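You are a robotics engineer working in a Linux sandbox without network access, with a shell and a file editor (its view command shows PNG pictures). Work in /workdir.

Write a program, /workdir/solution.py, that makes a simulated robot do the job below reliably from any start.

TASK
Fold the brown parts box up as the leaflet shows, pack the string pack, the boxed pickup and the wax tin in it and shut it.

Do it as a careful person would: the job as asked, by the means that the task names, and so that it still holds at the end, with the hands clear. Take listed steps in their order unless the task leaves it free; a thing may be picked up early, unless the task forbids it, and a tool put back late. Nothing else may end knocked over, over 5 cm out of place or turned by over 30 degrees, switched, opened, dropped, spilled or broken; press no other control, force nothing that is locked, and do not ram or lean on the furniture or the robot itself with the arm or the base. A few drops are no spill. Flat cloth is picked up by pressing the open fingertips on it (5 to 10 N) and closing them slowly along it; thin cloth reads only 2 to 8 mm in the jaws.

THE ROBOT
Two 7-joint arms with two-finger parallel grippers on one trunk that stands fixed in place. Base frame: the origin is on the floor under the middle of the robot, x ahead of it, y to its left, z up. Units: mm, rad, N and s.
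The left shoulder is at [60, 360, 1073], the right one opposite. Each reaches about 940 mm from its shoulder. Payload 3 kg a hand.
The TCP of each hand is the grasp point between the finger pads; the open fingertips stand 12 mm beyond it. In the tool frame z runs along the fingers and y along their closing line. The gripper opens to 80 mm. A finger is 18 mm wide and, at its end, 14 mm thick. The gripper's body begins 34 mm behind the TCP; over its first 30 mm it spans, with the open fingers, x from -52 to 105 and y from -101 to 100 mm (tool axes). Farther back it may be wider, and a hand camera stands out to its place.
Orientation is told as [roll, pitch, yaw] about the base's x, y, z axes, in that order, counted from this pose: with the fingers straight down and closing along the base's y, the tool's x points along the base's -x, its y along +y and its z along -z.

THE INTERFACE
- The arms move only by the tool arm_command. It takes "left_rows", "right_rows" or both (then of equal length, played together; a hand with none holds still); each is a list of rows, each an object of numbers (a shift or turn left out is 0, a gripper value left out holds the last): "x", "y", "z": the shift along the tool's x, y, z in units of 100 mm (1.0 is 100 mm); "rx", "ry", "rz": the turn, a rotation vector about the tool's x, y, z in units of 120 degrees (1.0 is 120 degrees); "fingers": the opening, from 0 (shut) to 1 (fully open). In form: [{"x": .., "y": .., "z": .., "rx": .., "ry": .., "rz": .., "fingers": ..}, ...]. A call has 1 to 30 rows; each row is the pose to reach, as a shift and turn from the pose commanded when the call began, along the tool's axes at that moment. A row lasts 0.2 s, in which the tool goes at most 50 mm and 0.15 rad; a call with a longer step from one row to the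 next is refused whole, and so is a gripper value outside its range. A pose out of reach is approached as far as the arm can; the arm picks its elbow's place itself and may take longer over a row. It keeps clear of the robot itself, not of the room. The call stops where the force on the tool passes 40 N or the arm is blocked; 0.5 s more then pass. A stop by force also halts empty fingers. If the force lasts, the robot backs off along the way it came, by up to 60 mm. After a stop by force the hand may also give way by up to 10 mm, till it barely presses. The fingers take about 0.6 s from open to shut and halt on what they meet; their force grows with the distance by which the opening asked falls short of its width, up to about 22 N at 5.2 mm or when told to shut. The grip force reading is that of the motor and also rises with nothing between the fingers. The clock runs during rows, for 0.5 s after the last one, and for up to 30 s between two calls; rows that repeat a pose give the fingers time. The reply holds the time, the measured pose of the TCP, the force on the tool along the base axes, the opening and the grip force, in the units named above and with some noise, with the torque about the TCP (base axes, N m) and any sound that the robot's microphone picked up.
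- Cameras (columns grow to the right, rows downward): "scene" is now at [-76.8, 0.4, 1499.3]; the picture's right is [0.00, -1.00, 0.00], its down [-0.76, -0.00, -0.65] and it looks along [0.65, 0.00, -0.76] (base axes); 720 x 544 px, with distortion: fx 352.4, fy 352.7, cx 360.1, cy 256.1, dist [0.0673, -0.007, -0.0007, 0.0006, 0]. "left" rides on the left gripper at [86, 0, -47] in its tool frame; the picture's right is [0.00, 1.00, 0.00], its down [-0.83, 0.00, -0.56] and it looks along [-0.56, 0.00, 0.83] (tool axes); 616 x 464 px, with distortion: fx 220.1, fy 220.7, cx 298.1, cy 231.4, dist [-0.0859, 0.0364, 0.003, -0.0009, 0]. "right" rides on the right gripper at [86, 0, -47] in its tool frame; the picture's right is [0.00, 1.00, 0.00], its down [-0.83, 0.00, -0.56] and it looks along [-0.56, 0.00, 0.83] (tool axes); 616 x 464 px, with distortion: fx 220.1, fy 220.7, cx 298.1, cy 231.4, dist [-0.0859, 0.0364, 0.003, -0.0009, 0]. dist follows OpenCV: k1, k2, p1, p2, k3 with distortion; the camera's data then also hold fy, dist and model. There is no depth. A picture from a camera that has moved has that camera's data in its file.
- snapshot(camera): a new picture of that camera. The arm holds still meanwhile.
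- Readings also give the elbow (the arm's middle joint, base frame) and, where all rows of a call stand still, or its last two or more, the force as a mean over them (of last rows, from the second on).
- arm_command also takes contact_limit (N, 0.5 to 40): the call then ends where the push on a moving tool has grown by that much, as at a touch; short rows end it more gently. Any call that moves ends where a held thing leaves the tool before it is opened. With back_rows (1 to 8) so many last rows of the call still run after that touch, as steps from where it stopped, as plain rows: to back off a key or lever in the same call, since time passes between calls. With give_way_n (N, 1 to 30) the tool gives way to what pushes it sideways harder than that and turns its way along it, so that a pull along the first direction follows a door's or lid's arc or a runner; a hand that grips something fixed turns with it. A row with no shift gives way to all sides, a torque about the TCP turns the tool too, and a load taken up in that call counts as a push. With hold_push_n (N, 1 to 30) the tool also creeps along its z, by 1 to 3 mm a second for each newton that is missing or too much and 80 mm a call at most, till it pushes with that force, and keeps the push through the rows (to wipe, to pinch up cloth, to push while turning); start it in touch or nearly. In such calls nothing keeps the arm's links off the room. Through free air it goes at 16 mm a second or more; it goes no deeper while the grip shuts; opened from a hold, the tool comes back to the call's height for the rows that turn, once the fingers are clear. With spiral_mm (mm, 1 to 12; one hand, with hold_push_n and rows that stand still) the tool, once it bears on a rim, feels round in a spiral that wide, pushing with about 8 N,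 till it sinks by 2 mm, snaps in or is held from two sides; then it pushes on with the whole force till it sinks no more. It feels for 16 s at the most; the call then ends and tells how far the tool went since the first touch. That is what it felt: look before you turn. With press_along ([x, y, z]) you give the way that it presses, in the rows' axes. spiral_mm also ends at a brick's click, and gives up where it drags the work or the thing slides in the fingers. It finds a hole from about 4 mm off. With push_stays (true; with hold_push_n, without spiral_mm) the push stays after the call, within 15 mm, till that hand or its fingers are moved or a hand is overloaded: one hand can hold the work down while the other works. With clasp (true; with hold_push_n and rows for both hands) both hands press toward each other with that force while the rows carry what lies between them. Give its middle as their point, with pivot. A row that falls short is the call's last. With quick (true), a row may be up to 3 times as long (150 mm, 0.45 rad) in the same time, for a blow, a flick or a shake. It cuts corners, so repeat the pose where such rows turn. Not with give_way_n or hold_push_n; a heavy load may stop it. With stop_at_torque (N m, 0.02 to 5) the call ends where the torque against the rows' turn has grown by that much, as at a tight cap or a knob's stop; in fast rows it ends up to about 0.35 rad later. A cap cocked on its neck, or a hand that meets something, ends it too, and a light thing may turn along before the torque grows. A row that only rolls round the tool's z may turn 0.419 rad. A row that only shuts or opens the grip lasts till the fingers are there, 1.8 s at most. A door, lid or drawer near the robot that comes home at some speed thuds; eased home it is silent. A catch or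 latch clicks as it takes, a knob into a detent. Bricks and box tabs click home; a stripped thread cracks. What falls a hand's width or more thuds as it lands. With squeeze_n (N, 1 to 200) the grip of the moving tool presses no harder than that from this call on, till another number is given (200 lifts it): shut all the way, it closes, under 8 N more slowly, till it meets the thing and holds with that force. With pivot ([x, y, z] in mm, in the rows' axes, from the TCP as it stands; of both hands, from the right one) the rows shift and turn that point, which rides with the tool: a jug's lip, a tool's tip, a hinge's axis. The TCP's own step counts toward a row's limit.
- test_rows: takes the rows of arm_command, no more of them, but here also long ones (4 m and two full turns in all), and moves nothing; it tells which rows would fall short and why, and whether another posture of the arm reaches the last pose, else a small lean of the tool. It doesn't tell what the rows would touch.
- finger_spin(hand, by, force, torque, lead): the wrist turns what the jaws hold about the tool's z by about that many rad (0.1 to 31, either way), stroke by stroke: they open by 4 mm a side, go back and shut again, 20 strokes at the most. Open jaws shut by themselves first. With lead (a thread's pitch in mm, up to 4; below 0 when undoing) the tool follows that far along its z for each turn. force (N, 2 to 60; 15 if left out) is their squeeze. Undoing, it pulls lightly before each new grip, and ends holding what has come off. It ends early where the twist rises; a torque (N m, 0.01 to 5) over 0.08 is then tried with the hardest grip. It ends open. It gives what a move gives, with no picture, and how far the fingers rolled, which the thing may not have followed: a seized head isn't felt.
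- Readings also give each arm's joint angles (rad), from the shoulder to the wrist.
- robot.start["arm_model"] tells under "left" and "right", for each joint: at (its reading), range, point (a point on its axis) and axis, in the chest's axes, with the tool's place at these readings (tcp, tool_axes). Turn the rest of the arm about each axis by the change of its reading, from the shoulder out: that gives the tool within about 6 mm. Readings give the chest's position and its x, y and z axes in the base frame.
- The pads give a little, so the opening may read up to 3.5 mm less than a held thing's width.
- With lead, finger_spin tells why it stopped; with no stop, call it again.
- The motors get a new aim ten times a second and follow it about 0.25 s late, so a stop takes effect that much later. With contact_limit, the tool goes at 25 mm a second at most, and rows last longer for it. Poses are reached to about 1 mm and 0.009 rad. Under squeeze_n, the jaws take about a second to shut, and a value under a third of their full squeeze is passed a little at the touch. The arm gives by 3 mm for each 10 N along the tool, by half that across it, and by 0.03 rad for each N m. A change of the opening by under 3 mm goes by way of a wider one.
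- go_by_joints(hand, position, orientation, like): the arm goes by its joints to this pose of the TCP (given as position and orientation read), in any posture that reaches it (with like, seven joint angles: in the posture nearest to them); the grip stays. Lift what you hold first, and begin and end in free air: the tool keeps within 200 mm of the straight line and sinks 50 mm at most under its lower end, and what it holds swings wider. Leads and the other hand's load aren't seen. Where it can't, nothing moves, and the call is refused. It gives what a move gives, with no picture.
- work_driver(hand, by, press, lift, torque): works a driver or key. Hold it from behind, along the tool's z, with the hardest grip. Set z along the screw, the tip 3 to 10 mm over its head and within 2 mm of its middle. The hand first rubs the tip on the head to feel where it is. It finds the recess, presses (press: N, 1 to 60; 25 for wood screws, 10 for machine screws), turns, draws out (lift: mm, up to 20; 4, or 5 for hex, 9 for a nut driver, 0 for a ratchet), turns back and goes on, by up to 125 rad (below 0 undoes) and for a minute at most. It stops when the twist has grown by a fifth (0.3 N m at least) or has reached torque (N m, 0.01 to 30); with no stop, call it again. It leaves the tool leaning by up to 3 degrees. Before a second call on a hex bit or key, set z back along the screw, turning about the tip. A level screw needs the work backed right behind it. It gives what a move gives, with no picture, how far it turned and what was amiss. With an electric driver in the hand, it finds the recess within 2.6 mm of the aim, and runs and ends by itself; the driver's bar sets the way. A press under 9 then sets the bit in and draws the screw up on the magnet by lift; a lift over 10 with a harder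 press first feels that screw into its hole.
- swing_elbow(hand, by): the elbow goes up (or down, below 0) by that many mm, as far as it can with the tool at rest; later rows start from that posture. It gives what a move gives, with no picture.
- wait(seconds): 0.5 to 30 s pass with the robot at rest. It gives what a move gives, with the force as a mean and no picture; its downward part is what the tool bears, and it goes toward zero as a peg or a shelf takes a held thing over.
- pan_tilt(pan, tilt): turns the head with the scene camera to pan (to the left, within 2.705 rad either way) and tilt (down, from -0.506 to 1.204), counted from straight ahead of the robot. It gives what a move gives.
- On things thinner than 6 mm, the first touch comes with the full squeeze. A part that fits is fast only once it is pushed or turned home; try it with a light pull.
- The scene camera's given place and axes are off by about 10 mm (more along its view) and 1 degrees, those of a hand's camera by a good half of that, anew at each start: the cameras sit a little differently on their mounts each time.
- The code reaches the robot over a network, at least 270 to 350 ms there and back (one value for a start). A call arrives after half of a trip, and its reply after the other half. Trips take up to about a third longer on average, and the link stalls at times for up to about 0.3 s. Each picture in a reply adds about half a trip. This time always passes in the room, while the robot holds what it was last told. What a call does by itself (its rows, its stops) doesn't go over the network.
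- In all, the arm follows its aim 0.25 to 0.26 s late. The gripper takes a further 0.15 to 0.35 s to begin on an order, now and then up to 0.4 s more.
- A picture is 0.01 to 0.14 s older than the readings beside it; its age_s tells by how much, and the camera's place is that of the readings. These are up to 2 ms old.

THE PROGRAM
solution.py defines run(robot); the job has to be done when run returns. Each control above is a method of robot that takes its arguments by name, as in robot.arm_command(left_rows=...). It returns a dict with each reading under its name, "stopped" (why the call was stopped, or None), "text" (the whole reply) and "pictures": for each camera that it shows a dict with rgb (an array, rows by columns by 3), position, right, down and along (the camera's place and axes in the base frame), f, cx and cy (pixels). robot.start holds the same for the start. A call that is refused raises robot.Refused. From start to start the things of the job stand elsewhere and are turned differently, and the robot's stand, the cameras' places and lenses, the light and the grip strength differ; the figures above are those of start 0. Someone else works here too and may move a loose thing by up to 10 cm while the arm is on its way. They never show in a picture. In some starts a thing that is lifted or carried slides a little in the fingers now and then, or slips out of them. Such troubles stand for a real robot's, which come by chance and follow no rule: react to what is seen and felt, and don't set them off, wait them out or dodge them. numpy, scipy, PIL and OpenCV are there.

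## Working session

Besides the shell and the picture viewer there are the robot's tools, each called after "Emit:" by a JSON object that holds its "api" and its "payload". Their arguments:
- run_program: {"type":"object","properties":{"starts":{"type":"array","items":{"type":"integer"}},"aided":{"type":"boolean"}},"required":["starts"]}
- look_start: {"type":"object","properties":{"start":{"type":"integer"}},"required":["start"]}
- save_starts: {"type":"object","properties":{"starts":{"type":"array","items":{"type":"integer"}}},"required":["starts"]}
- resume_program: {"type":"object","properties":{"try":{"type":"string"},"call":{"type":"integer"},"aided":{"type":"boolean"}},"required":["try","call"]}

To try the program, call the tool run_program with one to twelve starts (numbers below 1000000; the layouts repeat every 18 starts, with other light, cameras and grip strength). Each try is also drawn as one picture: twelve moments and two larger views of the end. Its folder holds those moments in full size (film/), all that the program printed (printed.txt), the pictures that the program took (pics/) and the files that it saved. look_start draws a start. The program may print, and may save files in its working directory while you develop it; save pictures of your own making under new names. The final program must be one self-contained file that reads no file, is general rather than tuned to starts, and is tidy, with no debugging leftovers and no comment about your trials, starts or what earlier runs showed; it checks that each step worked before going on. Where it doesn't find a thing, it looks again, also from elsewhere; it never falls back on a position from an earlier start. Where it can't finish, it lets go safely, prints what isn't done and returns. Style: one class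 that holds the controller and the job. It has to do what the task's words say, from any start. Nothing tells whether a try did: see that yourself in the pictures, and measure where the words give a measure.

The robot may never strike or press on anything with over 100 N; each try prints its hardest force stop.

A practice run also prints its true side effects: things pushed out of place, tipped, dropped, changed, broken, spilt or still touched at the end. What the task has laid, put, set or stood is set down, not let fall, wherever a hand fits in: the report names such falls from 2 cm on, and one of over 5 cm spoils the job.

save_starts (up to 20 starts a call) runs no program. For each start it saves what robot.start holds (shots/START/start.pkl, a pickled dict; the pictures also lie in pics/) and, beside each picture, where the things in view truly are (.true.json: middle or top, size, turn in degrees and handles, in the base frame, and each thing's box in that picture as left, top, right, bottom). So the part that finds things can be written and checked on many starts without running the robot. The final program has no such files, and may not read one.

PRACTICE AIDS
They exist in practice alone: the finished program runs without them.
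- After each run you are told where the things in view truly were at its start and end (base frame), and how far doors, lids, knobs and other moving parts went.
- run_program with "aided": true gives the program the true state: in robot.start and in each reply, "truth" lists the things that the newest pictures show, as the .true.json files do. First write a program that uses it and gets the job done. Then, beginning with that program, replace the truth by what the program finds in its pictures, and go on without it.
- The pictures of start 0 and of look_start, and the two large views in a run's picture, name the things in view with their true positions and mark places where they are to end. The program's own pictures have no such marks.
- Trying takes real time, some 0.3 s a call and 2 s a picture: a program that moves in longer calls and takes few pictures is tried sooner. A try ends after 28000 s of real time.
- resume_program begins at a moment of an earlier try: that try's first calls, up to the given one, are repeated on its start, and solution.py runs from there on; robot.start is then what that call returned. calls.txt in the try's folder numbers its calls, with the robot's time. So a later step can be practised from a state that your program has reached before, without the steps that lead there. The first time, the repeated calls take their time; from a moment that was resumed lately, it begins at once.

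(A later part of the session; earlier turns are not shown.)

```bash
cd /workdir && cat src/p3_fold.py src/p9_job.py dev/wrap.py dev/exp.py dev/mk.py
```

```text
    # ---------------------------------------------------------------- ways of working the card

    def approach(self, hand, point, attitude, **options):
        """Goes over a point of the box, looks whether the box is still there, and goes down."""
        for _ in range(3):
            self.hover(hand, point, attitude, **options)
            self.look(hand)
            if np.linalg.norm((self.aimed_tip(hand) - point)[:2]) < 8:
                break
        self.move(hand, (vec(point[0], point[1], max(point[2], 75)), attitude))
        self.move_exactly(hand, point, contact_limit=8, step=5)

    def hold(self, hand, u, v, attitude, force=25, **options):
        """Presses the blank onto the table and keeps it so."""
        self.approach(hand, vec(u, v, 14), attitude, **options)
        self.touch(hand, -3, 4)
        self.stay(hand, 6, hold_push_n=force, push_stays=True, press_along=-UP)

    def hinge(self, panel, place):
        """For a panel whose parent lies flat: a point of its crease, the way it folds, and its depth."""
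        _, way, crease, outline = PANELS[panel]
        depth = max(way[:2] @ point for point in outline) - crease
        return way * crease + np.abs(np.cross(way, UP)) * place, -way, depth

    def lift_edge(self, hand, panel, place, attitude, **options):
        """Gets a flat panel off the table: a fingertip pushes on its cut edge and swings it up briskly."""
        hinge, inward, depth = self.hinge(panel, place)
        start = hinge - inward * (depth + 5) - corner(attitude, inward - UP)
        for attempt in range(5):
            self.hover(hand, start, attitude, **options)
            self.look(hand, {panel: self.state[panel]})
            if self.state[panel] > 20:
                return
            self.move(hand, (start + 40 * UP, attitude))
            self.move_exactly(hand, start + 6 * UP, contact_limit=6, step=5)
            self.move(hand, start - 2 * UP, contact_limit=2, step=1.2)
            self.stay(hand, 9, hold_push_n=12 + attempt, press_along=inward)
            self.log('push', hand)  #DEV
            pressed, radius = self.aimed_tip(hand), depth - 3
            self.move(hand, *[pressed + radius * (inward * (1 - cos(a)) + UP * sin(a)) for a in range(13, 79, 13)])
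            self.log('arc', hand)  #DEV
            self.shift(hand, 3 * UP - inward * (0.8 * radius + 8), step=12)
            self.state[panel] = 35
        raise RuntimeError(f'the {panel} does not come off the table')

    def crease(self, hand, panel, place, attitude, end_attitude, angle, strokes=1, dwell=8):
        """Slips a fingertip under a lifted panel and bends it far over, as card springs back by a third."""
        hinge, inward, depth = self.hinge(panel, place)
        attitude, end_attitude, radius = vec(*attitude), vec(*end_attitude), 26

        def pushing(a):
            leaning = attitude + (end_attitude - attitude) * np.clip((a - 90) / 30, 0, 1)
            r = radius + (37 - radius) * np.clip((a - 90) / 60, 0, 1)
            point = hinge - inward * (r * cos(a) + 1.5 * sin(a)) + UP * (1.5 + r * sin(a) - 1.5 * cos(a))
            return point - corner(leaning, inward - UP), leaning

        foot = hinge - corner(attitude, inward - UP)
        start = foot - inward * (depth + 3)
        self.move(hand, (start + 55 * UP, attitude))
        self.move_exactly(hand, start + 4 * UP, contact_limit=8, step=5)
        raising = [foot - inward * (depth * cos(a) + 1.5 * sin(a)) + UP * max(4, depth * (sin(a) - 1) + radius)
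                   for a in range(30, 91, 15)]
        self.move(hand, *raising, step=6)
        for _ in range(strokes):
            self.move(hand, *map(pushing, np.linspace(90, angle, 8)), step=6, rest=dwell)
            self.log('fold', hand)  #DEV
            self.move(hand, *map(pushing, np.linspace(angle, 70, 7)), step=12)
        self.move(hand, (hinge - 40 * inward + 70 * UP, attitude), step=15)

    def fold_flat_panel(self, hand, panel, lift, press, angle, least, elbow=0.4, **options):
        """Lifts and creases a panel till it stands at `least` degrees by itself."""
        self.lift_edge(hand, panel, *lift, elbow=elbow)
        hinge, inward, _ = self.hinge(panel, press[0])
        for _ in range(3):
            self.crease(hand, panel, *press, angle, **options)
            self.move(hand, (hinge + 120 * UP, press[1]))
            self.look(hand, {panel: 0.66 * min(angle, 160) - 14})
            if self.state[panel] >= least:
                return
        raise RuntimeError(f'the {panel} does not stay up')

    # ---------------------------------------------------------------- the leaflet's steps

    def fold_near_side(self):
        self.hold('left', 50, 40, (0, 20, 18))
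        self.fold_flat_panel('right', 'near side', (35, (0, 0, -12)), (-35, (0, 0, -18), (0, -10, -20)),
                             angle=150, least=65, strokes=2, dwell=4)

    def fold_far_side(self):
        self.park('left', -180)
        self.hold('right', -42, -20, (0, 0, -18))
        self.fold_flat_panel('left', 'far side', (-15, (-180, 0, 12)), (35, (-180, 0, 18), (-180, 10, 20)),
                             angle=150, least=65, strokes=2, dwell=4)

    def obstacles(self, views, grid):
        """A table map of what is not bare table: things on it, its edges and what lies beyond them."""
        maps = []
        for view in views:
            colour = self.sample(view, cv2.GaussianBlur(view['colour'], (0, 0), 1.2), grid)
            slope = np.hypot(*np.gradient(colour[..., 2]))
            busy = ((slope > 0.04) | (np.abs(colour[..., :2]).max(-1) > 0.1)).astype(np.float32)
            busy[cv2.dilate(self.cover('box', view, self.state, grid), np.ones((9, 9), np.uint8)) > 0] = 0
            maps.append(np.where(np.isnan(slope), 1, busy))
        return np.min(maps, 0).astype(np.float32)

    def choose_workplace(self, views):
        """The place and turn for the blank where both arms work well and the table around it is free."""
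        origin, yaw = self.frame()[0], self.state['box', 'yaw']
        middle, reach, size = vec(520, 25), 300, 400
        busy = self.obstacles(views, self.grid(middle, reach + size))
        patch = self.grid(vec(0, 0), size)
        places = self.grid(middle, reach)
        best = (np.inf,)
        for new_yaw in range(-8, 21, 4):
            u, v, _ = np.moveaxis(patch @ turn(new_yaw * UP), -1, 0)
            blank = (np.abs(u) < np.interp(v, (-205, -200, -135, -128, 125, 240, 255, 320, 325),
                                           (-1, 80, 80, 131, 131, 120, 75, 60, -1)))
            fingers = (u > 0) & (u < 172) & (v > -130) & (v < 330)
            near_fingers = (u < 0) & (u > -150) & (v > -60) & (v < 230)
            room = (blank + 0.3 * fingers + 0.05 * near_fingers).astype(np.float32)
            cost = cv2.matchTemplate(busy, room, cv2.TM_CCORR) / 40 + ((new_yaw - 4) / 8) ** 2
            cost += ((places[..., 0] - middle[0]) / 90) ** 2 + ((places[..., 1] - middle[1]) / 35) ** 2
            cell = np.unravel_index(np.argmin(cost), cost.shape)
            best = min(best, (cost[cell], *places[cell][:2], new_yaw))
        return vec(*best[1:3], origin[2]), best[3] - yaw

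    def square_up(self):
        """Takes the blank by its raised side and slides it in front of the robot."""
        views = [self.picture('scene'), self.view_from('right', vec(540, 0), 330, lean=25)]
        self.look('right', {'near side': 80})
        grip = vec(-82, 20, 22)
        self.approach('right', grip - 2 * ACROSS, (90, 0, 0), grip=40)
        place, swing = self.choose_workplace(views)
        self.log(f'workplace {place} {swing + self.state["box", "yaw"]:.0f}')  #DEV
        self.stay('right', 5, grip=0)
        if not 0.5 < self.opening('right') < 6:
            raise RuntimeError('the near side is not between the fingers')
        self.move('right', (self.to_box(place) + turn(swing * UP) @ grip, (90 + swing, 0, 0)), step=15)
        self.stay('right', 3, grip=40)
        self.state.update({('box', 'x'): place[0], ('box', 'y'): place[1]})
        self.state['box', 'yaw'] += swing
        self.hover('right', (0, 0), (90, 0, 0), 150, grip=80)
        self.look('right', {'near side': 80})
        if np.linalg.norm(self.to_box(place)) > 20:
            raise RuntimeError('the blank did not come along')

    def fold_ear(self, hand, side, end):
        """Sweeps an ear inwards, low down and with the hand turning along so that it pushes squarely."""
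        hinge = vec(81.5 * side, 68.3 * end, 14)

        def behind(angle, gap=0, rise=0):
            along, normal = vec(-side * sin(angle), end * cos(angle), 0), vec(side * cos(angle), end * sin(angle), 0)
            lean = 5 * np.clip((90 - angle) / 45, 0, 1) * normal[:2]
            return (hinge + along * (41 - angle / 48) + normal * (10 + gap) + rise * UP,
                    vec(-end * (angle if side < 0 else 180 - angle), *lean))

        self.reach(hand, *behind(0, 24))
        self.move(hand, *map(behind, np.linspace(0, 145, 20)), step=12, rest=4)
        self.log('ear', hand)  #DEV
        self.move(hand, *map(behind, (128, 110, 92, 75)), behind(72, 3, 55), step=15)

    def pinch_back_ear(self, side):
        """Squeezes a back ear against its side, so that it stays square and cannot catch the back wall."""
        self.reach('left', vec(75 * side, 102, 12), (-90, 0, 0), grip=47)
        self.move('left', vec(75 * side, 40, 12), step=10)
        self.log('sweep', 'left')  #DEV
        self.move('left', (vec(71 * side, 40, 12), (-90, 0, 0), 27), (vec(76.5 * side, 40, 12), (-90, 0, 0), 13),
                  grip=47, step=1.4, rest=6)
        self.log('pinch', 'left')  #DEV
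        self.move('left', vec(75 * side, 40, 12), grip=47, rest=3)
        self.move('left', vec(75 * side, 92, 12), vec(75 * side, 92, 70), step=15)

    def check_ears(self, hand, end, angle):
        ears = {f'{side} {end} ear': angle for side in SIDES}
        self.hover(hand, (0, 20 * HANDS[hand]), (-90 * HANDS[hand], 0, 0), grip=80)
        self.look(hand, {**ears, 'near side': 80, 'far side': 80})
        if min(self.state[ear] for ear in ears) < 50:
            raise RuntimeError(f'a {end} ear still stands out')

    def fold_front_ears(self):
        self.hold('left', 0, 180, (-90, 0, 5), force=15, grip=80)
        for side in SIDES.values():
            self.fold_ear('right', side, -1)
        self.check_ears('right', 'front', 76)

    def fold_back_ears(self):
        self.hold('right', 0, -155, (90, 0, -5), force=20, grip=80)
        for side in SIDES.values():
            self.fold_ear('left', side, 1)
            self.pinch_back_ear(side)
        self.check_ears('left', 'back', 92)

    def on_inner_wall(self, front, inner, radius):
        """A point on the inner wall's outer face, for the angles of the front wall and of the bend above it."""
        return vec(0, -71.7 - 55.7 * cos(front) - radius * cos(front + inner) - 1.5 * sin(front + inner),
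                   1.5 + 55.7 * sin(front) + radius * sin(front + inner) - 1.5 * cos(front + inner))

    def raise_front_wall(self):
        self.park('right', 90)
        self.hold('left', 0, 35, (-90, 0, 0))
        self.log('hold', 'left')  #DEV
        self.lift_edge('right', 'inner wall', 0, (90, 0, 0))
        attitude = (90, 0, -10)
        edge = corner(attitude, ALONG - UP)
        self.move('right', (vec(0, -186, 50), attitude))
        self.move_exactly('right', vec(0, -186, 5), contact_limit=8, step=5)
        path = [vec(0, -167, 4), vec(0, -140, 6), self.on_inner_wall(8, 72, 8)]
        path += [self.on_inner_wall(angle, 62, 10) for angle in range(15, 86, 10)]
        self.move('right', *(path - edge), step=7, rest=3)
        self.log('front', 'right')  #DEV
        path = [self.on_inner_wall(60, 50, 10), self.on_inner_wall(35, 50, 10), vec(0, -150, 50), vec(0, -150, 110)]
        self.move('right', *(path - edge), step=12)
        self.look('right', {'front wall': 37, 'inner wall': 35})
        if self.state['front wall'] < 20:
            raise RuntimeError('the front wall did not come up')

    def roll_inner_wall(self):
        """Rolls the inner wall over the ears between the open fingers, and presses its tabs into their slots."""
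        hand = 'right'
        self.park(hand, 0)
        self.hold('left', 0, 170, (-90, 0, 8), force=20, grip=80)
        attitude = (0, 0, -35)
        edge = corner(attitude, ALONG, 40)

        def straddling(front, angle, lean, outer):
            inner = self.on_inner_wall(front, 180 - front + angle, 30) + vec(0, 6.9, -5) * max(0, sin(angle))
            opening = (inner[1] - outer) / cos(lean)
            return inner - vec(0, cos(lean), sin(lean)) * opening / 2, vec(0, 0, -lean), opening

        self.reach(hand, self.on_inner_wall(30, 40, 35) - edge, attitude, grip=40)
        self.move(hand, *[self.on_inner_wall(*at) - edge for at in ((50, 40, 35), (70, 48, 37), (78, 60, 42))], step=8)
        self.log('F', hand)  #DEV
        for at in ((-20, 35), (-10, 35), (0, 30)):
            self.move(hand, straddling(80, *at, -86), rest=2)
            self.log(f'roll {at}', hand)  #DEV
        for _ in range(4):
            point = self.aimed_tip(hand) - 2 * UP
            self.move(hand, *[point - 4 * ALONG, point + 4 * ALONG] * 5, point, step=4)
            self.log('dither', hand)  #DEV
        for at in ((20, 20, -80), (40, 10, -78), (55, 5, -77), (70, 0, -76), (80, 0, -75), (90, 0, -74)):
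            self.move(hand, straddling(87, *at), rest=3)
            self.log(f'roll {at}', hand)  #DEV
        self.press_tabs_home()

    def press_tabs_home(self):
        """Squeezes the double wall so that the tabs are over the slots, then leans the palm on it and lets it sink."""
        hand, self.clicks = 'right', 0
        for _ in range(4):
            self.stay(hand, 4, grip=14)
            self.move(hand, (vec(0, -68.3, 12), (0, 0, 0)), step=4, rest=1)
            self.stay(hand, 5, grip=0)
            self.log('pinched', hand)  #DEV
            self.stay(hand, 12, hold_push_n=30, give_way_n=3)
            self.log('palm', hand)  #DEV
            self.stay(hand, 14, grip=13, hold_push_n=30, give_way_n=3)
            self.log(f'open {self.clicks} {self.tip(hand)[2]:.1f}', hand)  #DEV
            if self.clicks >= 2:
                break
        else:
            raise RuntimeError('the tabs do not click into their slots')
        self.shift(hand, 12 * UP, grip=30, rest=3)
        self.state.update({panel: 90.0 for panel in PANELS if panel.endswith(('side', 'front ear'))})
        self.state.update({'front wall': 90.0, 'wall top': 88.0, 'inner wall': 92.0})
        self.hover(hand, (0, -80), (0, 0, 0), 150, grip=80)
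        self.look(hand, {'front wall': 90})
        if self.state['front wall'] < 80:
            raise RuntimeError('the front wall sprang open again')

    def fold_near_wing(self):
        self.park('left', 0)
        self.hold('left', 52, 228, (0, 25, 18))
        self.fold_flat_panel('right', 'near wing', (205, (0, 0, -12)), (200, (0, 0, -12), (0, -5, -12)),
                             angle=168, least=75)

    def fold_far_wing(self):
        self.park('left', -180)
        self.hold('right', -45, 203, (0, -5, -18))
        self.fold_flat_panel('left', 'far wing', (218, (-180, 0, 17)), (226, (-180, 0, 18), (-180, 8, 20)),
                             angle=168, least=75, elbow=0.75)

    def crease_flap(self):
        """Bends the flap only part of the way: its spring against the inner wall is what keeps the lid shut."""
        self.park('left', -90)
        self.hold('right', 0, 132, (90, 0, 0))
        self.fold_flat_panel('left', 'flap', (0, (-90, 0, 0)), (0, (-90, 0, 0), (-90, 0, 0)),
                             angle=93, least=35, dwell=2)

    def raise_back_wall(self):
        """Takes the tray by its front wall and tips it over onto its back wall and down again."""
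        def tipped(angle):
            return (vec(0, 71.8 - 140.1 * cos(angle) + 20.5 * sin(angle), 2.5 + 140.1 * sin(angle) + 20.5 * cos(angle)),
                    vec(0, 0, angle))

        self.approach('left', vec(0, -68.3, 22), (0, 0, 0), grip=30)
        self.stay('left', 5, grip=0)
        self.move('left', *map(tipped, range(0, 91, 5)), step=15, rest=10)
        self.log('tipped', 'left')  #DEV
        self.move('left', *map(tipped, range(90, -1, -6)), step=20)
        self.stay('left', 4, grip=30)
        self.hover('left', (0, -70), (0, 0, 0), 230, grip=80)
        self.look('left', {'back wall': 38})
        if self.state['back wall'] < 25:
            raise RuntimeError('the back wall did not stay up')

    # ---------------------------------------------------------------- the job

    def clear_hands(self):
        """Takes both hands up and out to their sides, the higher one first."""
        for hand in sorted(HANDS, key=lambda hand: -self.tip(hand)[2]):
            if abs(self.measured(hand)[0][1]) < 390 or self.tip(hand)[2] < 150:
                self.let_go(hand)
                self.park(hand)

    def attempt(self, step):
        for tries_left in (2, 1, 0):
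            try:
                step()
                break
            except RuntimeError as trouble:
                raise  #DEV
                if not tries_left:
                    raise
                print(f'{step.__name__}: {trouble}; trying again')
                self.clear_hands()
        self.clear_hands()
        self.mark(step.__name__)  #DEV

    def steps(self):
        return [self.survey, self.fold_near_side, self.square_up, self.fold_far_side, self.fold_front_ears,
                self.fold_back_ears, self.raise_front_wall, self.roll_inner_wall, self.fold_near_wing,
                self.fold_far_wing, self.crease_flap, self.raise_back_wall]


# ======================= dev only
import pickle, time, traceback
np.set_printoptions(precision=1,suppress=True,linewidth=200)
SH={'near side':'Ns','far side':'Fs','near front ear':'NFe','far front ear':'FFe','near back ear':'NBe','far back ear':'FBe','front wall':'F','wall top':'T','inner wall':'I','back wall':'B','lid':'Lid','near wing':'Nw','far wing':'Fw','flap':'Fl'}
def tname(p): return 'brown parts box '+p.replace('near','left').replace('far','right').replace('wing','lid wing').replace('flap','lid flap')
def f0(v): return '['+' '.join(f'{x:.0f}' for x in v)+']'
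def f1(v): return '['+' '.join(f'{x:.1f}' for x in v)+']'
LOG=open('log.txt','w')
def say(*a): print(*a,file=LOG,flush=True)
class Spy:
    def __init__(s,r,n0):
        s.r=r; s.Refused=r.Refused; s.start=dict(r.start); s.n=n0; s.T={}; s.now={}; s.take(s.start); s.pics=[]
        if 'left_position' not in s.start: s.start.update(s.wait(seconds=.5))
        s.start.setdefault('arm_model',AM0)
    def take(s,r):
        if r.get('truth') is not None:
            s.now={x['name']:x for x in r['truth']}; s.T.update(s.now)
    def __getattr__(s,k):
        def f(**a):
            r=getattr(s.r,k)(**a); s.n+=1; s.take(r)
            for l in r['text'].split('\n'):
                if k!='snapshot' and not l.startswith(('t:','left_','right_','chest','head','left joints','right joints','stops so')) and 'changed by as much' not in l: say(f'   !#{s.n}',l[:200])
            if k=='snapshot':
                p=dict(r['pictures'][a['camera']]); p['rgb']=cv2.imencode('.png',p['rgb'])[1]
                pickle.dump(dict(pic=p,camera=a['camera'],truth=s.now,state=dict(s.c.state),bench=dict(s.c.bench_colour)),open(f'v{s.n:03d}.pkl','wb'))
            return r
        return f
class Dev(BoxPacker):
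    def true(s,p):
        x=s.robot.now.get(tname(p))
        if x is None and p.endswith('side'):
            for e in ('front','back'):
                y=s.robot.now.get(tname(p.replace('side',e+' ear')))
                if y:
                    a=s.frame()[1].T@np.array(y['axis']); a*=np.sign(a[2]); return np.degrees(np.arctan2(a[2],a[0]*SIDES[p.split()[0]]))%180
        return None if x is None else x['now']
    def err(s):
        b=s.robot.now.get('brown parts box')
        if not b: return ''
        y=s.state['box','yaw']; ax=[wrap(np.degrees(np.arctan2(x['axis'][1],x['axis'][0]))-y,0,90) for n,x in s.robot.now.items() if 'axis' in x and n[16:] in('left side','right side','front wall','back wall','lid','wall top','inner wall','lid flap')]
        return f"box{f1(s.to_box(np.array(b['centre']))[:2])}y{(np.mean(ax) if ax else b['yaw']-y):.1f}"+(f"t{b['tilt']}" if b['tilt'] else '')
    def log(s,tag,*hs,all=False):
        o=f"#{s.robot.n} {tag} "; seen=s.__dict__.setdefault('seen',{})
        for h in hs: o+=f"{h[0].upper()}{f0(s.tip(h))} F{f0(s.force(h))} g{s.opening(h):.0f} "
        o+=s.err()+' '
        for p,v in SH.items():
            a=s.true(p)
            if a is not None and (all or abs(a-seen.get(p,0))>1.5): o+=f'{v}={a:.0f} '; seen[p]=a
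        say(o)
    def look(s,hand,expected=None,**k):
        try: return super().look(hand,expected,**k)
        finally: s.log(f'look {hand[0]} q={s.share:.2f} '+' '.join(f'{SH[p]}:{s.state[p]:.0f}/{s.true(p) or 0:.0f}' for p in expected or ()))
    def fit(s,*a,**k): s.share=super().fit(*a,**k); return s.share
    def mark(s,tag):
        s.reply=s.robot.wait(seconds=.5); s.log(f'== {tag} t={s.reply["t"]:.0f} real={time.time()-T0:.0f}',all=True)
        pickle.dump({k:v for k,v in s.__dict__.items() if k not in('robot','reply','arms','views') and not k.startswith('_')},open(f's{s.robot.n:03d}.pkl','wb'))
T0=time.time()
def run(robot):
    spy=Spy(robot,N0); c=Dev(spy); spy.c=c
    if SAVED: c.__dict__.update(pickle.loads(__import__('zlib').decompress(SAVED)))
    try: dev(c)
    except Exception as e: say('EXC',repr(e),[f'{f.name}:{f.lineno}' for f in traceback.extract_tb(e.__traceback__)][3:]); c.log('STOP','left','right',all=True); print('STOP',e)
def go(c,a=None,b=None):
    S=c.steps(); N=[s.__name__ for s in S]
    for s in S[N.index(a) if a else 0:N.index(b)+1 if b else None]: c.attempt(s)
#!/usr/bin/env python3
# mk.py "stmts" [run call]   | mk.py final
import sys,glob,re,zlib
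W='/workdir/'
src=''.join(open(f).read() for f in sorted(glob.glob(W+'src/p*.py')))
if sys.argv[1]=='final':
    src=''.join(l for l in src.splitlines(True) if '#DEV' not in l)
else:
    am=[l for l in open(W+'dev/base1.py') if l.startswith('AM0=')][0]
    saved=zlib.compress(open(glob.glob(f'{W}runs/{sys.argv[2]}*/**/s{int(sys.argv[3]):03d}.pkl',recursive=True)[0],'rb').read()) if len(sys.argv)>2 else None
    src+=open(W+'dev/wrap.py').read()+am+f'N0={int(sys.argv[3]) if saved else 0}\nSAVED={saved!r}\n'+open(W+'dev/exp.py').read()+'def dev(c):\n    '+sys.argv[1]+'\n'
open(W+'solution.py','w').write(src); compile(src,'s','exec')
```

```bash
cd /workdir && cat dev/t1.py; cat dev/off.py dev/cal2.py dev/mont.py
```

```text
def sides(c):
    c.park('right',(0,0,0))
    c.travel('left',[0,50,230],(0,-25,0)); c.snap('left'); c.frame()
    c.hold('left',[50,40],(0,20,18))
    c.edge_lift('right',[-81.5,35],[1,0],49.5,(0,0,-15)); c.frame()
    c.fold('right',[-81.5,-40],[1,0],49.5,(0,0,-18),(0,-10,-20),150)
    c.park('right'); c.release('left'); c.park('left'); c.frame()
    c.hold('right',[-42,-20],(0,0,-18)); c.log('hold','right')
    c.edge_lift('left',[81.5,-20],[-1,0],49.5,(-180,0,18)); c.frame()
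    c.fold('left',[81.5,40],[-1,0],49.5,(-180,0,18),(-180,10,20),150,t=20)
    c.park('left'); c.release('right'); c.park('right'); c.frame(); c.log('sides',all=True)
def ear(c,h,su,sv,top=145,r=41,z=14):
    H=A(su*81.5,sv*68.3,z); pts=[]
    def P(a,back=0,up=0):
        e=A(-su*sin(a),sv*cos(a),0); n=A(su*cos(a),sv*sin(a),0)
        yaw=-sv*(a if su<0 else 180-a); lean=5*np.clip((90-a)/45,0,1)
        return (H+e*(r-3*a/145)+n*(10+back)+up*Z,(yaw,*(lean*n[:2])))
    c.travel(h,*P(0,20))
    c.path(h,[P(a) for a in np.linspace(0,top,20)],step=12,hold=5); c.log('ear',h)
    c.path(h,[P(a) for a in np.linspace(top,75,5)[1:]]+[P(72,3,55)],step=15); c.log('set')
def ears(c):
    c.hold('left',[0,180],(-90,0,5),g=80,f=15); c.frame()
    for su in(-1,1): ear(c,'right',su,-1)
    c.park('right',(90,0,0)); c.release('left'); c.park('left'); c.snap('right')
    c.hold('right',[0,-160],(90,0,-5),g=80,f=15); c.frame()
    for su in(-1,1): ear(c,'left',su,1)
    c.park('left',(-90,0,0)); c.release('right'); c.park('right'); c.log('ears',all=True)
    c.travel('left',[0,50,130],(-90,0,0),g=80); c.snap('left'); c.log('ears',all=True)
def chain(F,I,r):
    """point on the inner wall's outer face"""
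    return A(0,-71.7-55.7*cos(F)-r*cos(F+I)-1.5*sin(F+I),1.5+55.7*sin(F)+r*sin(F+I)-1.5*cos(F+I))
def front0(c):
    h='right'
    c.hold('left',[0,45],(-90,0,0)); c.log('hold','left'); c.frame()
    c.travel(h,[0,-190,110],(90,0,0)); c.snap('right')
    c.edge_lift(h,[0,-124],[0,1],50,(90,0,0)); c.frame()
def front1(c,r=10):
    h='right'; o=(90,0,-10); V=c.corner(o,A(0,1,-1))
    c.fine(h,[0,-186,4],o)
    c.path(h,[A(0,-167,4)-V,A(0,-140,6)-V,chain(8,72,r-2)-V],step=6); c.log('up',h)
    for F in (20,30,50,70,85):
        c.path(h,[chain(a,62,r)-V for a in (F-5,F)],step=8); c.log('F',h)
    c.path(h,[chain(60,50,r)-V,chain(35,50,r)-V,chain(35,50,r)-V+A(0,-10,40)],step=12); c.log('set',all=True)
def front2a(c):
    h='right'; o=(0,0,-35)
    c.park(h,(0,0,0)); c.release('left'); c.hold('left',[0,150],(-90,0,8),g=80,f=20); c.frame()
    g=40; V=c.corner(o,A(0,1,0),g)
    c.travel(h,chain(30,40,35)-V,o,g=g); c.log('start',h,all=True)
def front2(c,r=30):
    h='right'; o=(0,0,-35); g=40; V=c.corner(o,A(0,1,0),g)
    for F,I,rr in ((50,40,35),(70,48,37),(86,57,42)):
        c.path(h,[chain(F,I,rr)-V],step=8); c.log('F',h)
    for a,ro,vo in ((-15,35,-78),(0,30,-78),(20,20,-78),(40,10,-78),(55,5,-77),(70,0,-76),(80,0,-75),(90,0,-74)):
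        o=(0,0,-ro); w=max(0,sin(a))
        q=chain(87,93+a,r)+A(0,6.9*w,-5*w); g=(q[1]-vo)/cos(ro)
        c.path(h,[(q-A(0,cos(ro),sin(ro))*g/2,o,g)],hold=3); c.log(f'roll {a} g={c.last["right_grip_width"]:.1f}/{g:.1f} f={c.last["right_gripper_force"]:.1f}',h)
    c.by(h,0*Z,g=0,hold=5); c.log(f'pinch g={c.last["right_grip_width"]:.1f} f={c.last["right_gripper_force"]:.1f}',h); c.snap('right')
    c.by(h,0*Z,g=40,hold=5); c.log('open',h,all=True); c.snap('right')
def det(c,tag,h='right'):
    a={v:c.now.get('brown parts box '+k,{'now':np.nan})['now'] for k,v in SH.items()}
    F,T,I=a['F'],a['T'],a['I']
    v=-71.7-48.8*cos(F)-6.9*cos(F+T)-49.6*cos(F+T+I); z=1.5+48.8*sin(F)+6.9*sin(F+T)+49.6*sin(F+T+I)
    print(f"#{c.n} {tag} {f1(c.tip(h))} F{f0(c.force(h))} g={c.last[h+'_grip_width']:.1f}/{c.last[h+'_gripper_force']:.0f} S={a['Ls']:.1f},{a['Rs']:.1f} FTI={F},{T},{I} tab {v:.1f},{z:.1f}")
def crease(c,h,H,d,L,o,o2,top,t=2):
    H=A(*H,0); d=A(*d,0); o=A(*o); o2=A(*o2); r=25
    c.fine(h,H-d*(L+2)+3*Z-c.corner(o,d-Z),o)
    pts=[(H+d*(-L*cos(a)-1.5*sin(a))+Z*max(3,L*sin(a)-(L-r))-c.corner(o,d-Z),o) for a in (30,45,60,75,90)]
    def P(a):
        oo=o+(o2-o)*np.clip((a-90)/30,0,1); rr=r+(L-4-r)*np.clip((a-90)/60,0,1)
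        return (H+d*(-rr*cos(a)-1.5*sin(a))+Z*(1.5+rr*sin(a)-1.5*cos(a))-c.corner(oo,d-Z),oo)
    c.path(h,pts+[P(a) for a in np.linspace(90,top,8)[1:]],step=6); c.wait(t); c.log('fold',h)
    c.path(h,[P(a) for a in np.linspace(top,70,7)[1:]]+[(H-d*35+Z*70,o)],step=12); c.log('set')
def wings(c):
    c.release('left'); c.park('right',(0,0,0)); c.park('left',(0,0,0)); c.snap('left'); c.frame(); c.log('start',all=True)
    c.hold('left',[52,230],(0,25,18))
    c.edge_lift('right',[-77,205],[1,0],41,(0,0,-12)); c.frame()
    crease(c,'right',[-77,205],[1,0],41,(0,0,-12),(0,-5,-12),168)
    c.by('right',Z*60); c.release('left'); c.travel('left',[100,330,150],(-180,0,18)); c.frame()
    c.hold('right',[-45,205],(0,-5,-12)); c.log('hold','right')
    c.edge_lift('left',[77,205],[-1,0],41,(-180,0,18)); c.frame()
    crease(c,'left',[77,205],[-1,0],41,(-180,0,18),(-180,8,18),168)
    c.travel('left',[0,340,130],(-90,0,0)); c.release('right'); c.frame()
def flap(c):
    c.hold('right',[0,132],(90,0,0)); c.log('hold','right')
    c.edge_lift('left',[0,253.5],[0,-1],40,(-90,0,0)); c.frame()
    crease(c,'left',[0,253.5],[0,-1],40,(-90,0,0),(-90,0,0),91,t=.5)
    c.travel('left',[0,340,130],(-90,0,0)); c.release('right'); c.park('right'); c.snap('scene'); c.log('end',all=True)
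def back(c):
    h='left'; c.frame()
    c.travel(h,[0,-68.3,70],(0,0,0),g=30); c.snap(h); c.frame(); c.fine(h,[0,-68.3,22])
    c.by(h,0*Z,g=0,hold=5); c.log('pinch',h)
    P=lambda a,dz=0:(A(0,71.8-140.1*cos(a)+20.5*sin(a),1.5+dz+140.1*sin(a)+20.5*cos(a)),(0,0,a))
    for a in (30,60,80,90):
        c.path(h,[P(b,1) for b in np.arange(c.ori(h)[2],a+.1,5)],step=15); c.log('tilt',h)
    c.wait(3)
    c.path(h,[P(b,1) for b in np.linspace(90,0,16)],step=20); c.log('down',h)
    c.by(h,0*Z,g=30,hold=5); c.by(h,60*Z); c.snap('scene'); c.log('end',all=True)
def lidpt(B,L,r): return A(0,71.8+48.9*cos(B)+r*cos(B+L)+1.5*sin(B+L),1.5+48.9*sin(B)+r*sin(B+L)-1.5*cos(B+L))
def earpinch(c,h='right'):
    c.by('right',80*Z); c.release('left'); c.hold('left',[0,215],(-90,0,8),g=80,f=20); c.snap('left'); c.frame()
    for su in (-1,1):
        o=(90,0,0); c.travel(h,[su*69.5,102,12],o,g=36); c.snap(h); c.frame()
        c.go(h,[su*69.5,40,12],step=10); c.log('sweep',h)
        c.path(h,[(A(su*72,40,12),o,24),(A(su*77.5,40,12),o,11)],step=1,hold=6,g=36); det(c,'pinch'); c.log('pinch',h)
        c.by(h,0*Z,g=36,hold=3); c.path(h,[A(su*69.5,40,12),A(su*69.5,90,12),A(su*69.5,90,70)],step=15); c.snap(h); c.log('set')
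def lidP(c,B,L,r,ro,g=70):
    o=(0,0,ro); return (lidpt(B,L,r)-c.corner(o,A(0,-1,1),g),o,g)
def shut(c):
    h='left'; c.frame(); P=lambda *a:lidP(c,*a)
    c.travel(h,[0,290,170],(0,0,55),z=210,g=0); c.fine(h,*P(30,0,140,55,0)[:2])
    o=(90,0,-35); V=c.corner(o,A(0,1,0)); c.travel('right',A(0,-90,46)-V,o); c.snap('right'); c.frame(); c.go('right',A(0,-74.5,46)-V); c.log('stop','right')
    for w in ((42,0,122,55,0),(70,3,110,55,0),(88,8,90,55,70),(88,25,78,55),(88,40,72,55),(88,48,70,52),(88,56,70,46)):
        c.path(h,[P(*w)],step=12); c.snap('right'); c.log(f'lid {w[:2]}',h)
def lidQ(L,r=60):
    ro=min(55,100-L); q=lidpt(90,L,r); g=min(76,(75-q[1])/cos(ro)) if L>40 else 76
    return (q+A(0,cos(ro),-sin(ro))*g/2,(0,0,ro),g)
def flappt(L,F,r):
    a=90+L+F; return A(0,71.8+132.8*cos(90+L)+r*cos(a)+1.5*sin(a),50.4+132.8*sin(90+L)+r*sin(a)-1.5*cos(a))
def shut1(c):
    h='left'; c.frame()
    for L in (25,45,57,66):
        c.path(h,[lidQ(L)],step=12); c.snap('right'); c.log(f'lid {L}',h)
def shut2(c):
    h='left'; o=(90,0,-35); V=c.corner(o,A(0,1,0))
    c.path('right',[A(0,-120,46)-V,A(0,-120,100)-V,flappt(66,35,33)-V]); c.log('ready',all=True)
    for F in (70,85,100):
        c.path('right',[flappt(66,a,33)-V for a in (F-15,F)],step=6); c.log('tuck','right','left')
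    c.path('right',[flappt(70,100,28)-V],step=6); c.log('tuck','right','left')
    for L in (72,78):
        c.path(h,[lidQ(L)[:2]],step=12); c.snap('right'); c.log('lid',h,'right')
    c.by('right',A(0,-40,10))
    for L in (85,92,95):
        c.path(h,[lidQ(L)],step=12); c.snap('right'); c.log('lid',h)
    c.wait(2); c.by(h,A(0,6,6)); c.by(h,130*Z); c.snap('right'); c.log('end',all=True); c.wait(30); c.snap('right'); c.log('end',all=True)
def test_pack(c):
    h='right'; c.park('left'); 
    for n,w,at,push in (('string pack',54,(0,0),-24),('boxed pickup',46,(0,30),0),('wax tin',50,(0,0),0)):
        c.snap('scene'); c.frame(); t=c.T[n]; q=c.B.T@(A(*t['centre'])-c.o); y=(t['yaw']-2+60)%180-60 if w!=50 else 0
        c.travel(h,[q[0],q[1],5],(y,0,0),g=80); c.by(h,0*Z,g=0,hold=6); c.by(h,Z*20); c.wait(5); f1_=c.force(h)
        c.by(h,-Z*20); c.by(h,0*Z,g=80,hold=5); c.by(h,Z*2); c.wait(5); print(n,'weight',np.round(c.force(h)-f1_,2).tolist())
        if not push: continue
        c.by(h,-Z*2); c.by(h,0*Z,g=0,hold=6); c.travel(h,[*at,8.5],(0,0,0),g=None); c.log('placed',h); c.by(h,0*Z,g=w+6,hold=5)
        c.travel(h,[0,40,8],(90,0,0),g=10); c.snap(h); c.log('push',h); print(c.B.T@(A(*c.T[n]['centre'])-c.o))
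        c.by(h,A(0,-30,0),step=4); c.snap(h); c.log('pushed',h); print(c.B.T@(A(*c.T[n]['centre'])-c.o)); c.park(h)
def test_drag(c):
    h='right'; c.park('left'); c.snap('scene'); c.frame()
    c.hold(h,[0,40],(0,0,0),g=80,f=10)
    y=np.degrees(np.arctan2(c.B[1,0],c.B[0,0])); q=c.B.T@(A(c.o[0]-10,40,743)-c.o); q[2]=c.tip(h,1)[2]
    c.go(h,q,(-y,0,0),step=12,hold_push_n=10); c.log('dragged',h); c.release(h); c.park(h); c.snap('scene'); print(c.T['brown parts box'])
    c.frame(); sides(c)
def test_pack(c):
    c.park('left'); c.park('right')
    for h,n,w,at in (('left','string pack',54,(-24,8)),('left','boxed pickup',46,0),('right','wax tin',50,0)):
        c.snap('scene'); c.frame(); t=c.T[n]; q=c.B.T@(A(*t['centre'])-c.o); y=(t['yaw']-2+150)%180-150 if w!=50 else 0
        c.travel(h,[q[0],q[1],6],(y,0,0),g=80); c.by(h,0*Z,g=0,hold=6); c.by(h,Z*20); c.wait(10); f1_=c.force(h); print(c.last[h+'_grip_width']); c.snap(h)
        c.by(h,-Z*20); c.by(h,0*Z,g=80,hold=5); c.by(h,Z*20); c.wait(10); print(n,'weight',np.round(c.force(h)-f1_,2).tolist())
        if not at: c.park(h); continue
        c.by(h,-Z*20); c.by(h,0*Z,g=0,hold=6); c.travel(h,[*at,9.5],(-90,0,0),g=None); c.log('placed',h); c.by(h,0*Z,g=w+4,hold=5); c.log('open',h)
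        c.travel(h,[22,8,9],(-90,0,0),g=0); c.snap(h); c.log('push',h); print(c.B.T@(A(*c.T[n]['centre'])-c.o))
        c.by(h,A(-23,0,0),step=4); c.snap(h); c.log('pushed',h); print(c.B.T@(A(*c.T[n]['centre'])-c.o)); c.park(h)
def test_drag(c):
    h='right'; c.sync(h); c.log('start',h)
    for k in range(4): c.by(h,A(0,8,0),step=2,hold_push_n=10); c.log('slow hp',h)
    for k in range(4): c.by(h,A(0,12,0),step=4); c.log('plain',h)
    for k in range(2): c.by(h,A(0,30,0),step=10); c.log('plain fast',h)
    for k in range(2): c.by(h,A(0,30,0),step=5,hold_push_n=5); c.log('hp5',h)
    c.by(h,A(0,30,0),(-20,0,0),step=3); c.log('turn',h)
    c.by(h,A(0,30,0),(-40,0,0),step=3); c.log('turn',h)
    c.release(h); c.park(h); c.r.pan_tilt(pan=-1.5,tilt=0)
def test_drag(c):
    c.park('right',(0,0,0)); c.park('left',(0,0,0)); c.snap('scene'); c.frame()
    c.hold('left',[50,40],(0,20,18))
    c.edge_lift('right',[-81.5,35],[1,0],49.5,(0,0,-15)); c.frame()
    c.fold('right',[-81.5,-40],[1,0],49.5,(0,0,-18),(0,-10,-20),148)
    c.release('left'); c.park('left'); c.frame(); h='right'
    y=np.degrees(np.arctan2(c.B[1,0],c.B[0,0]))
    c.travel(h,[-83,20,22],(90,0,0),g=36); c.by(h,0*Z,g=0,hold=5); c.log('pinch',h)
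    q=c.B.T@(A(c.o[0]-20-83,20+20,763)-c.o)
    c.go(h,q,(90-y,0,0),step=15); c.log('dragged',h); c.by(h,0*Z,g=36,hold=3); c.park(h); c.snap('scene'); print(c.T['brown parts box']['centre'],c.T['brown parts box']['yaw'])
    c.frame(); c.log('end',all=True); c.r.pan_tilt(pan=-1.5,tilt=0)
import glob,pickle,sys,os
from PIL import Image
W='/workdir/'
exec(''.join(open(f).read() for f in sorted(glob.glob(W+'src/p*.py'))))
np.set_printoptions(precision=1,suppress=True,linewidth=200)
class Fake:
    start=pickle.load(open(W+'shots/0/start.pkl','rb'))
    def snapshot(s,camera): return {'pictures':{camera:s.pic}}
def new():
    c=BoxPacker(Fake()); c.log=c.mark=lambda *a,**k:None; return c
def load(c,f,state=False):
    d=pickle.load(open(f,'rb')); d['pic']['rgb']=cv2.imdecode(d['pic']['rgb'],1); c.robot.pic=d['pic']
    if state: c.state=dict(d['state']); c.bench_colour=dict(d['bench'])
    v=c.picture(d['camera']); v['truth']=d['truth']; v['file']=f; return v
def draw(c,v,thing='box',z=2,edges=True):
    im=cv2.resize(v['rgb'],None,fx=z,fy=z,interpolation=cv2.INTER_CUBIC)
    P=lambda p:((c.pixels(v,p)+.5)*z-.5)
    for s in c.solids(thing,c.state):
        r=s[1::2]; pts=np.concatenate([np.linspace(a,b,6) for a,b in zip(r,np.roll(r,-1,0))])
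        cv2.polylines(im,[(P(pts)*16).astype(np.int32)],True,(0,255,255),1,cv2.LINE_AA,4)
    if edges:
        m=c.edges(thing,v,4); eye,ax=c.camera(v,c.state)
        for p in P(eye+m['rays']@ax.T): cv2.circle(im,tuple((p*16).astype(int)),16,(255,0,0),-1,cv2.LINE_AA,4)
    return im
def save(ims,n=3,f='/tmp/m.png'):
    ims=[cv2.resize(i,ims[0].shape[1::-1]) for i in ims]
    while len(ims)%n: ims.append(0*ims[0])
    Image.fromarray(np.vstack([np.hstack(ims[i:i+n]) for i in range(0,len(ims),n)])).save(f)
from off import *
from collections import defaultdict
R=defaultdict(list)
names=[(n,p) for n,x in PANELS.items() for p in x[3] for z in (0,1)]
for run in sys.argv[1:]:
    c=new(); V=[load(c,f,True) for f in sorted(glob.glob(W+f'runs/{run}/v*.pkl'))]; V=[v for v in V if v['camera']!='scene'][:10]
    c.state=pickle.load(open(sorted(glob.glob(W+f'runs/{run}/s*.pkl'))[0],'rb'))['state']; c.state['table']=740
    for p in PANELS: c.state[p]=0.
    T={}
    for v in V: T.update(v['truth'])
    ref={'':(0,0),' back wall':(0,96.25),' right side':(106.25,0),' left side':(-106.25,0),' front wall':(0,-96.2),' wall top':(0,-124)}
    c.state['box','yaw']+=np.mean([wrap(np.degrees(np.arctan2(x['axis'][1],x['axis'][0]))-c.state['box','yaw'],0,90) for x in T.values() if 'axis' in x])
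    d=c.frame()[1]@np.mean([c.to_box(vec(*T['brown parts box'+k]['centre']))-vec(*r,1) for k,r in ref.items()],0); c.state['box','x']+=d[0]; c.state['box','y']+=d[1]
    tr=dict(c.state)
    mounts = {(hand, i): 10 if i < 3 else 0.7 for hand in HANDS for i in range(6)}
    for name,vs,fr in (('both',V,{}),('both+z',V,{'table':15}),('left',[v for v in V if v['camera']=='left'],{}),('right',[v for v in V if v['camera']=='right'],{})):
        c.state=dict(tr); q=c.fit('box',vs,{**mounts,**fr}); print(run,name,f'{q:.2f}',c.to_box(c.frame(state=tr)[0]),f"{tr['box','yaw']-c.state['box','yaw']:.2f} {c.state['edge bias']:.2f}",*[vec(*[c.state[h,i] for i in range(6)]) for h in HANDS])
    c.state=dict(tr); c.fit('box',V,{**mounts,('box','x'):1e-3,('box','y'):1e-3,('box','yaw'):1e-3})
    for v in V:
        m=c.edges('box',v,4); sc=np.linalg.norm(m['normals'],axis=1); e=c.misfit('box',[m],c.state)/sc
        for (a,b),t,x,w in zip(m['ends'],m['parts'][:,0],e,sc):
            pa,pb=[(abs(names[i][1][0]),names[i][1][1]) for i in (a,b)]
            if pa>pb: pa,pb,t=pb,pa,1-t
            R[names[a][0].replace('near ','').replace('far ',''),pa,pb].append((t,x,w))
for k,r in R.items():
    r=np.array(r)
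    if len(r)>12: p=np.polyfit(r[:,0],r[:,1],1,w=r[:,2]) if r[:,0].std()>.1 else (0,r[:,1].mean()); print(k,len(r),f'{np.median(r[:,1]):.1f} ends {p[1]:.1f} {p[0]+p[1]:.1f} sd {r[:,1].std():.1f}')
import sys,numpy as np
from PIL import Image
fs=sys.argv[2:]; n=int(sys.argv[1]); ims=[np.array(Image.open(f).convert('RGB').resize((616,464))) for f in fs]
while len(ims)%n: ims.append(0*ims[0])
Image.fromarray(np.vstack([np.hstack(ims[i:i+n]) for i in range(0,len(ims),n)])).save('/tmp/m.png')
```

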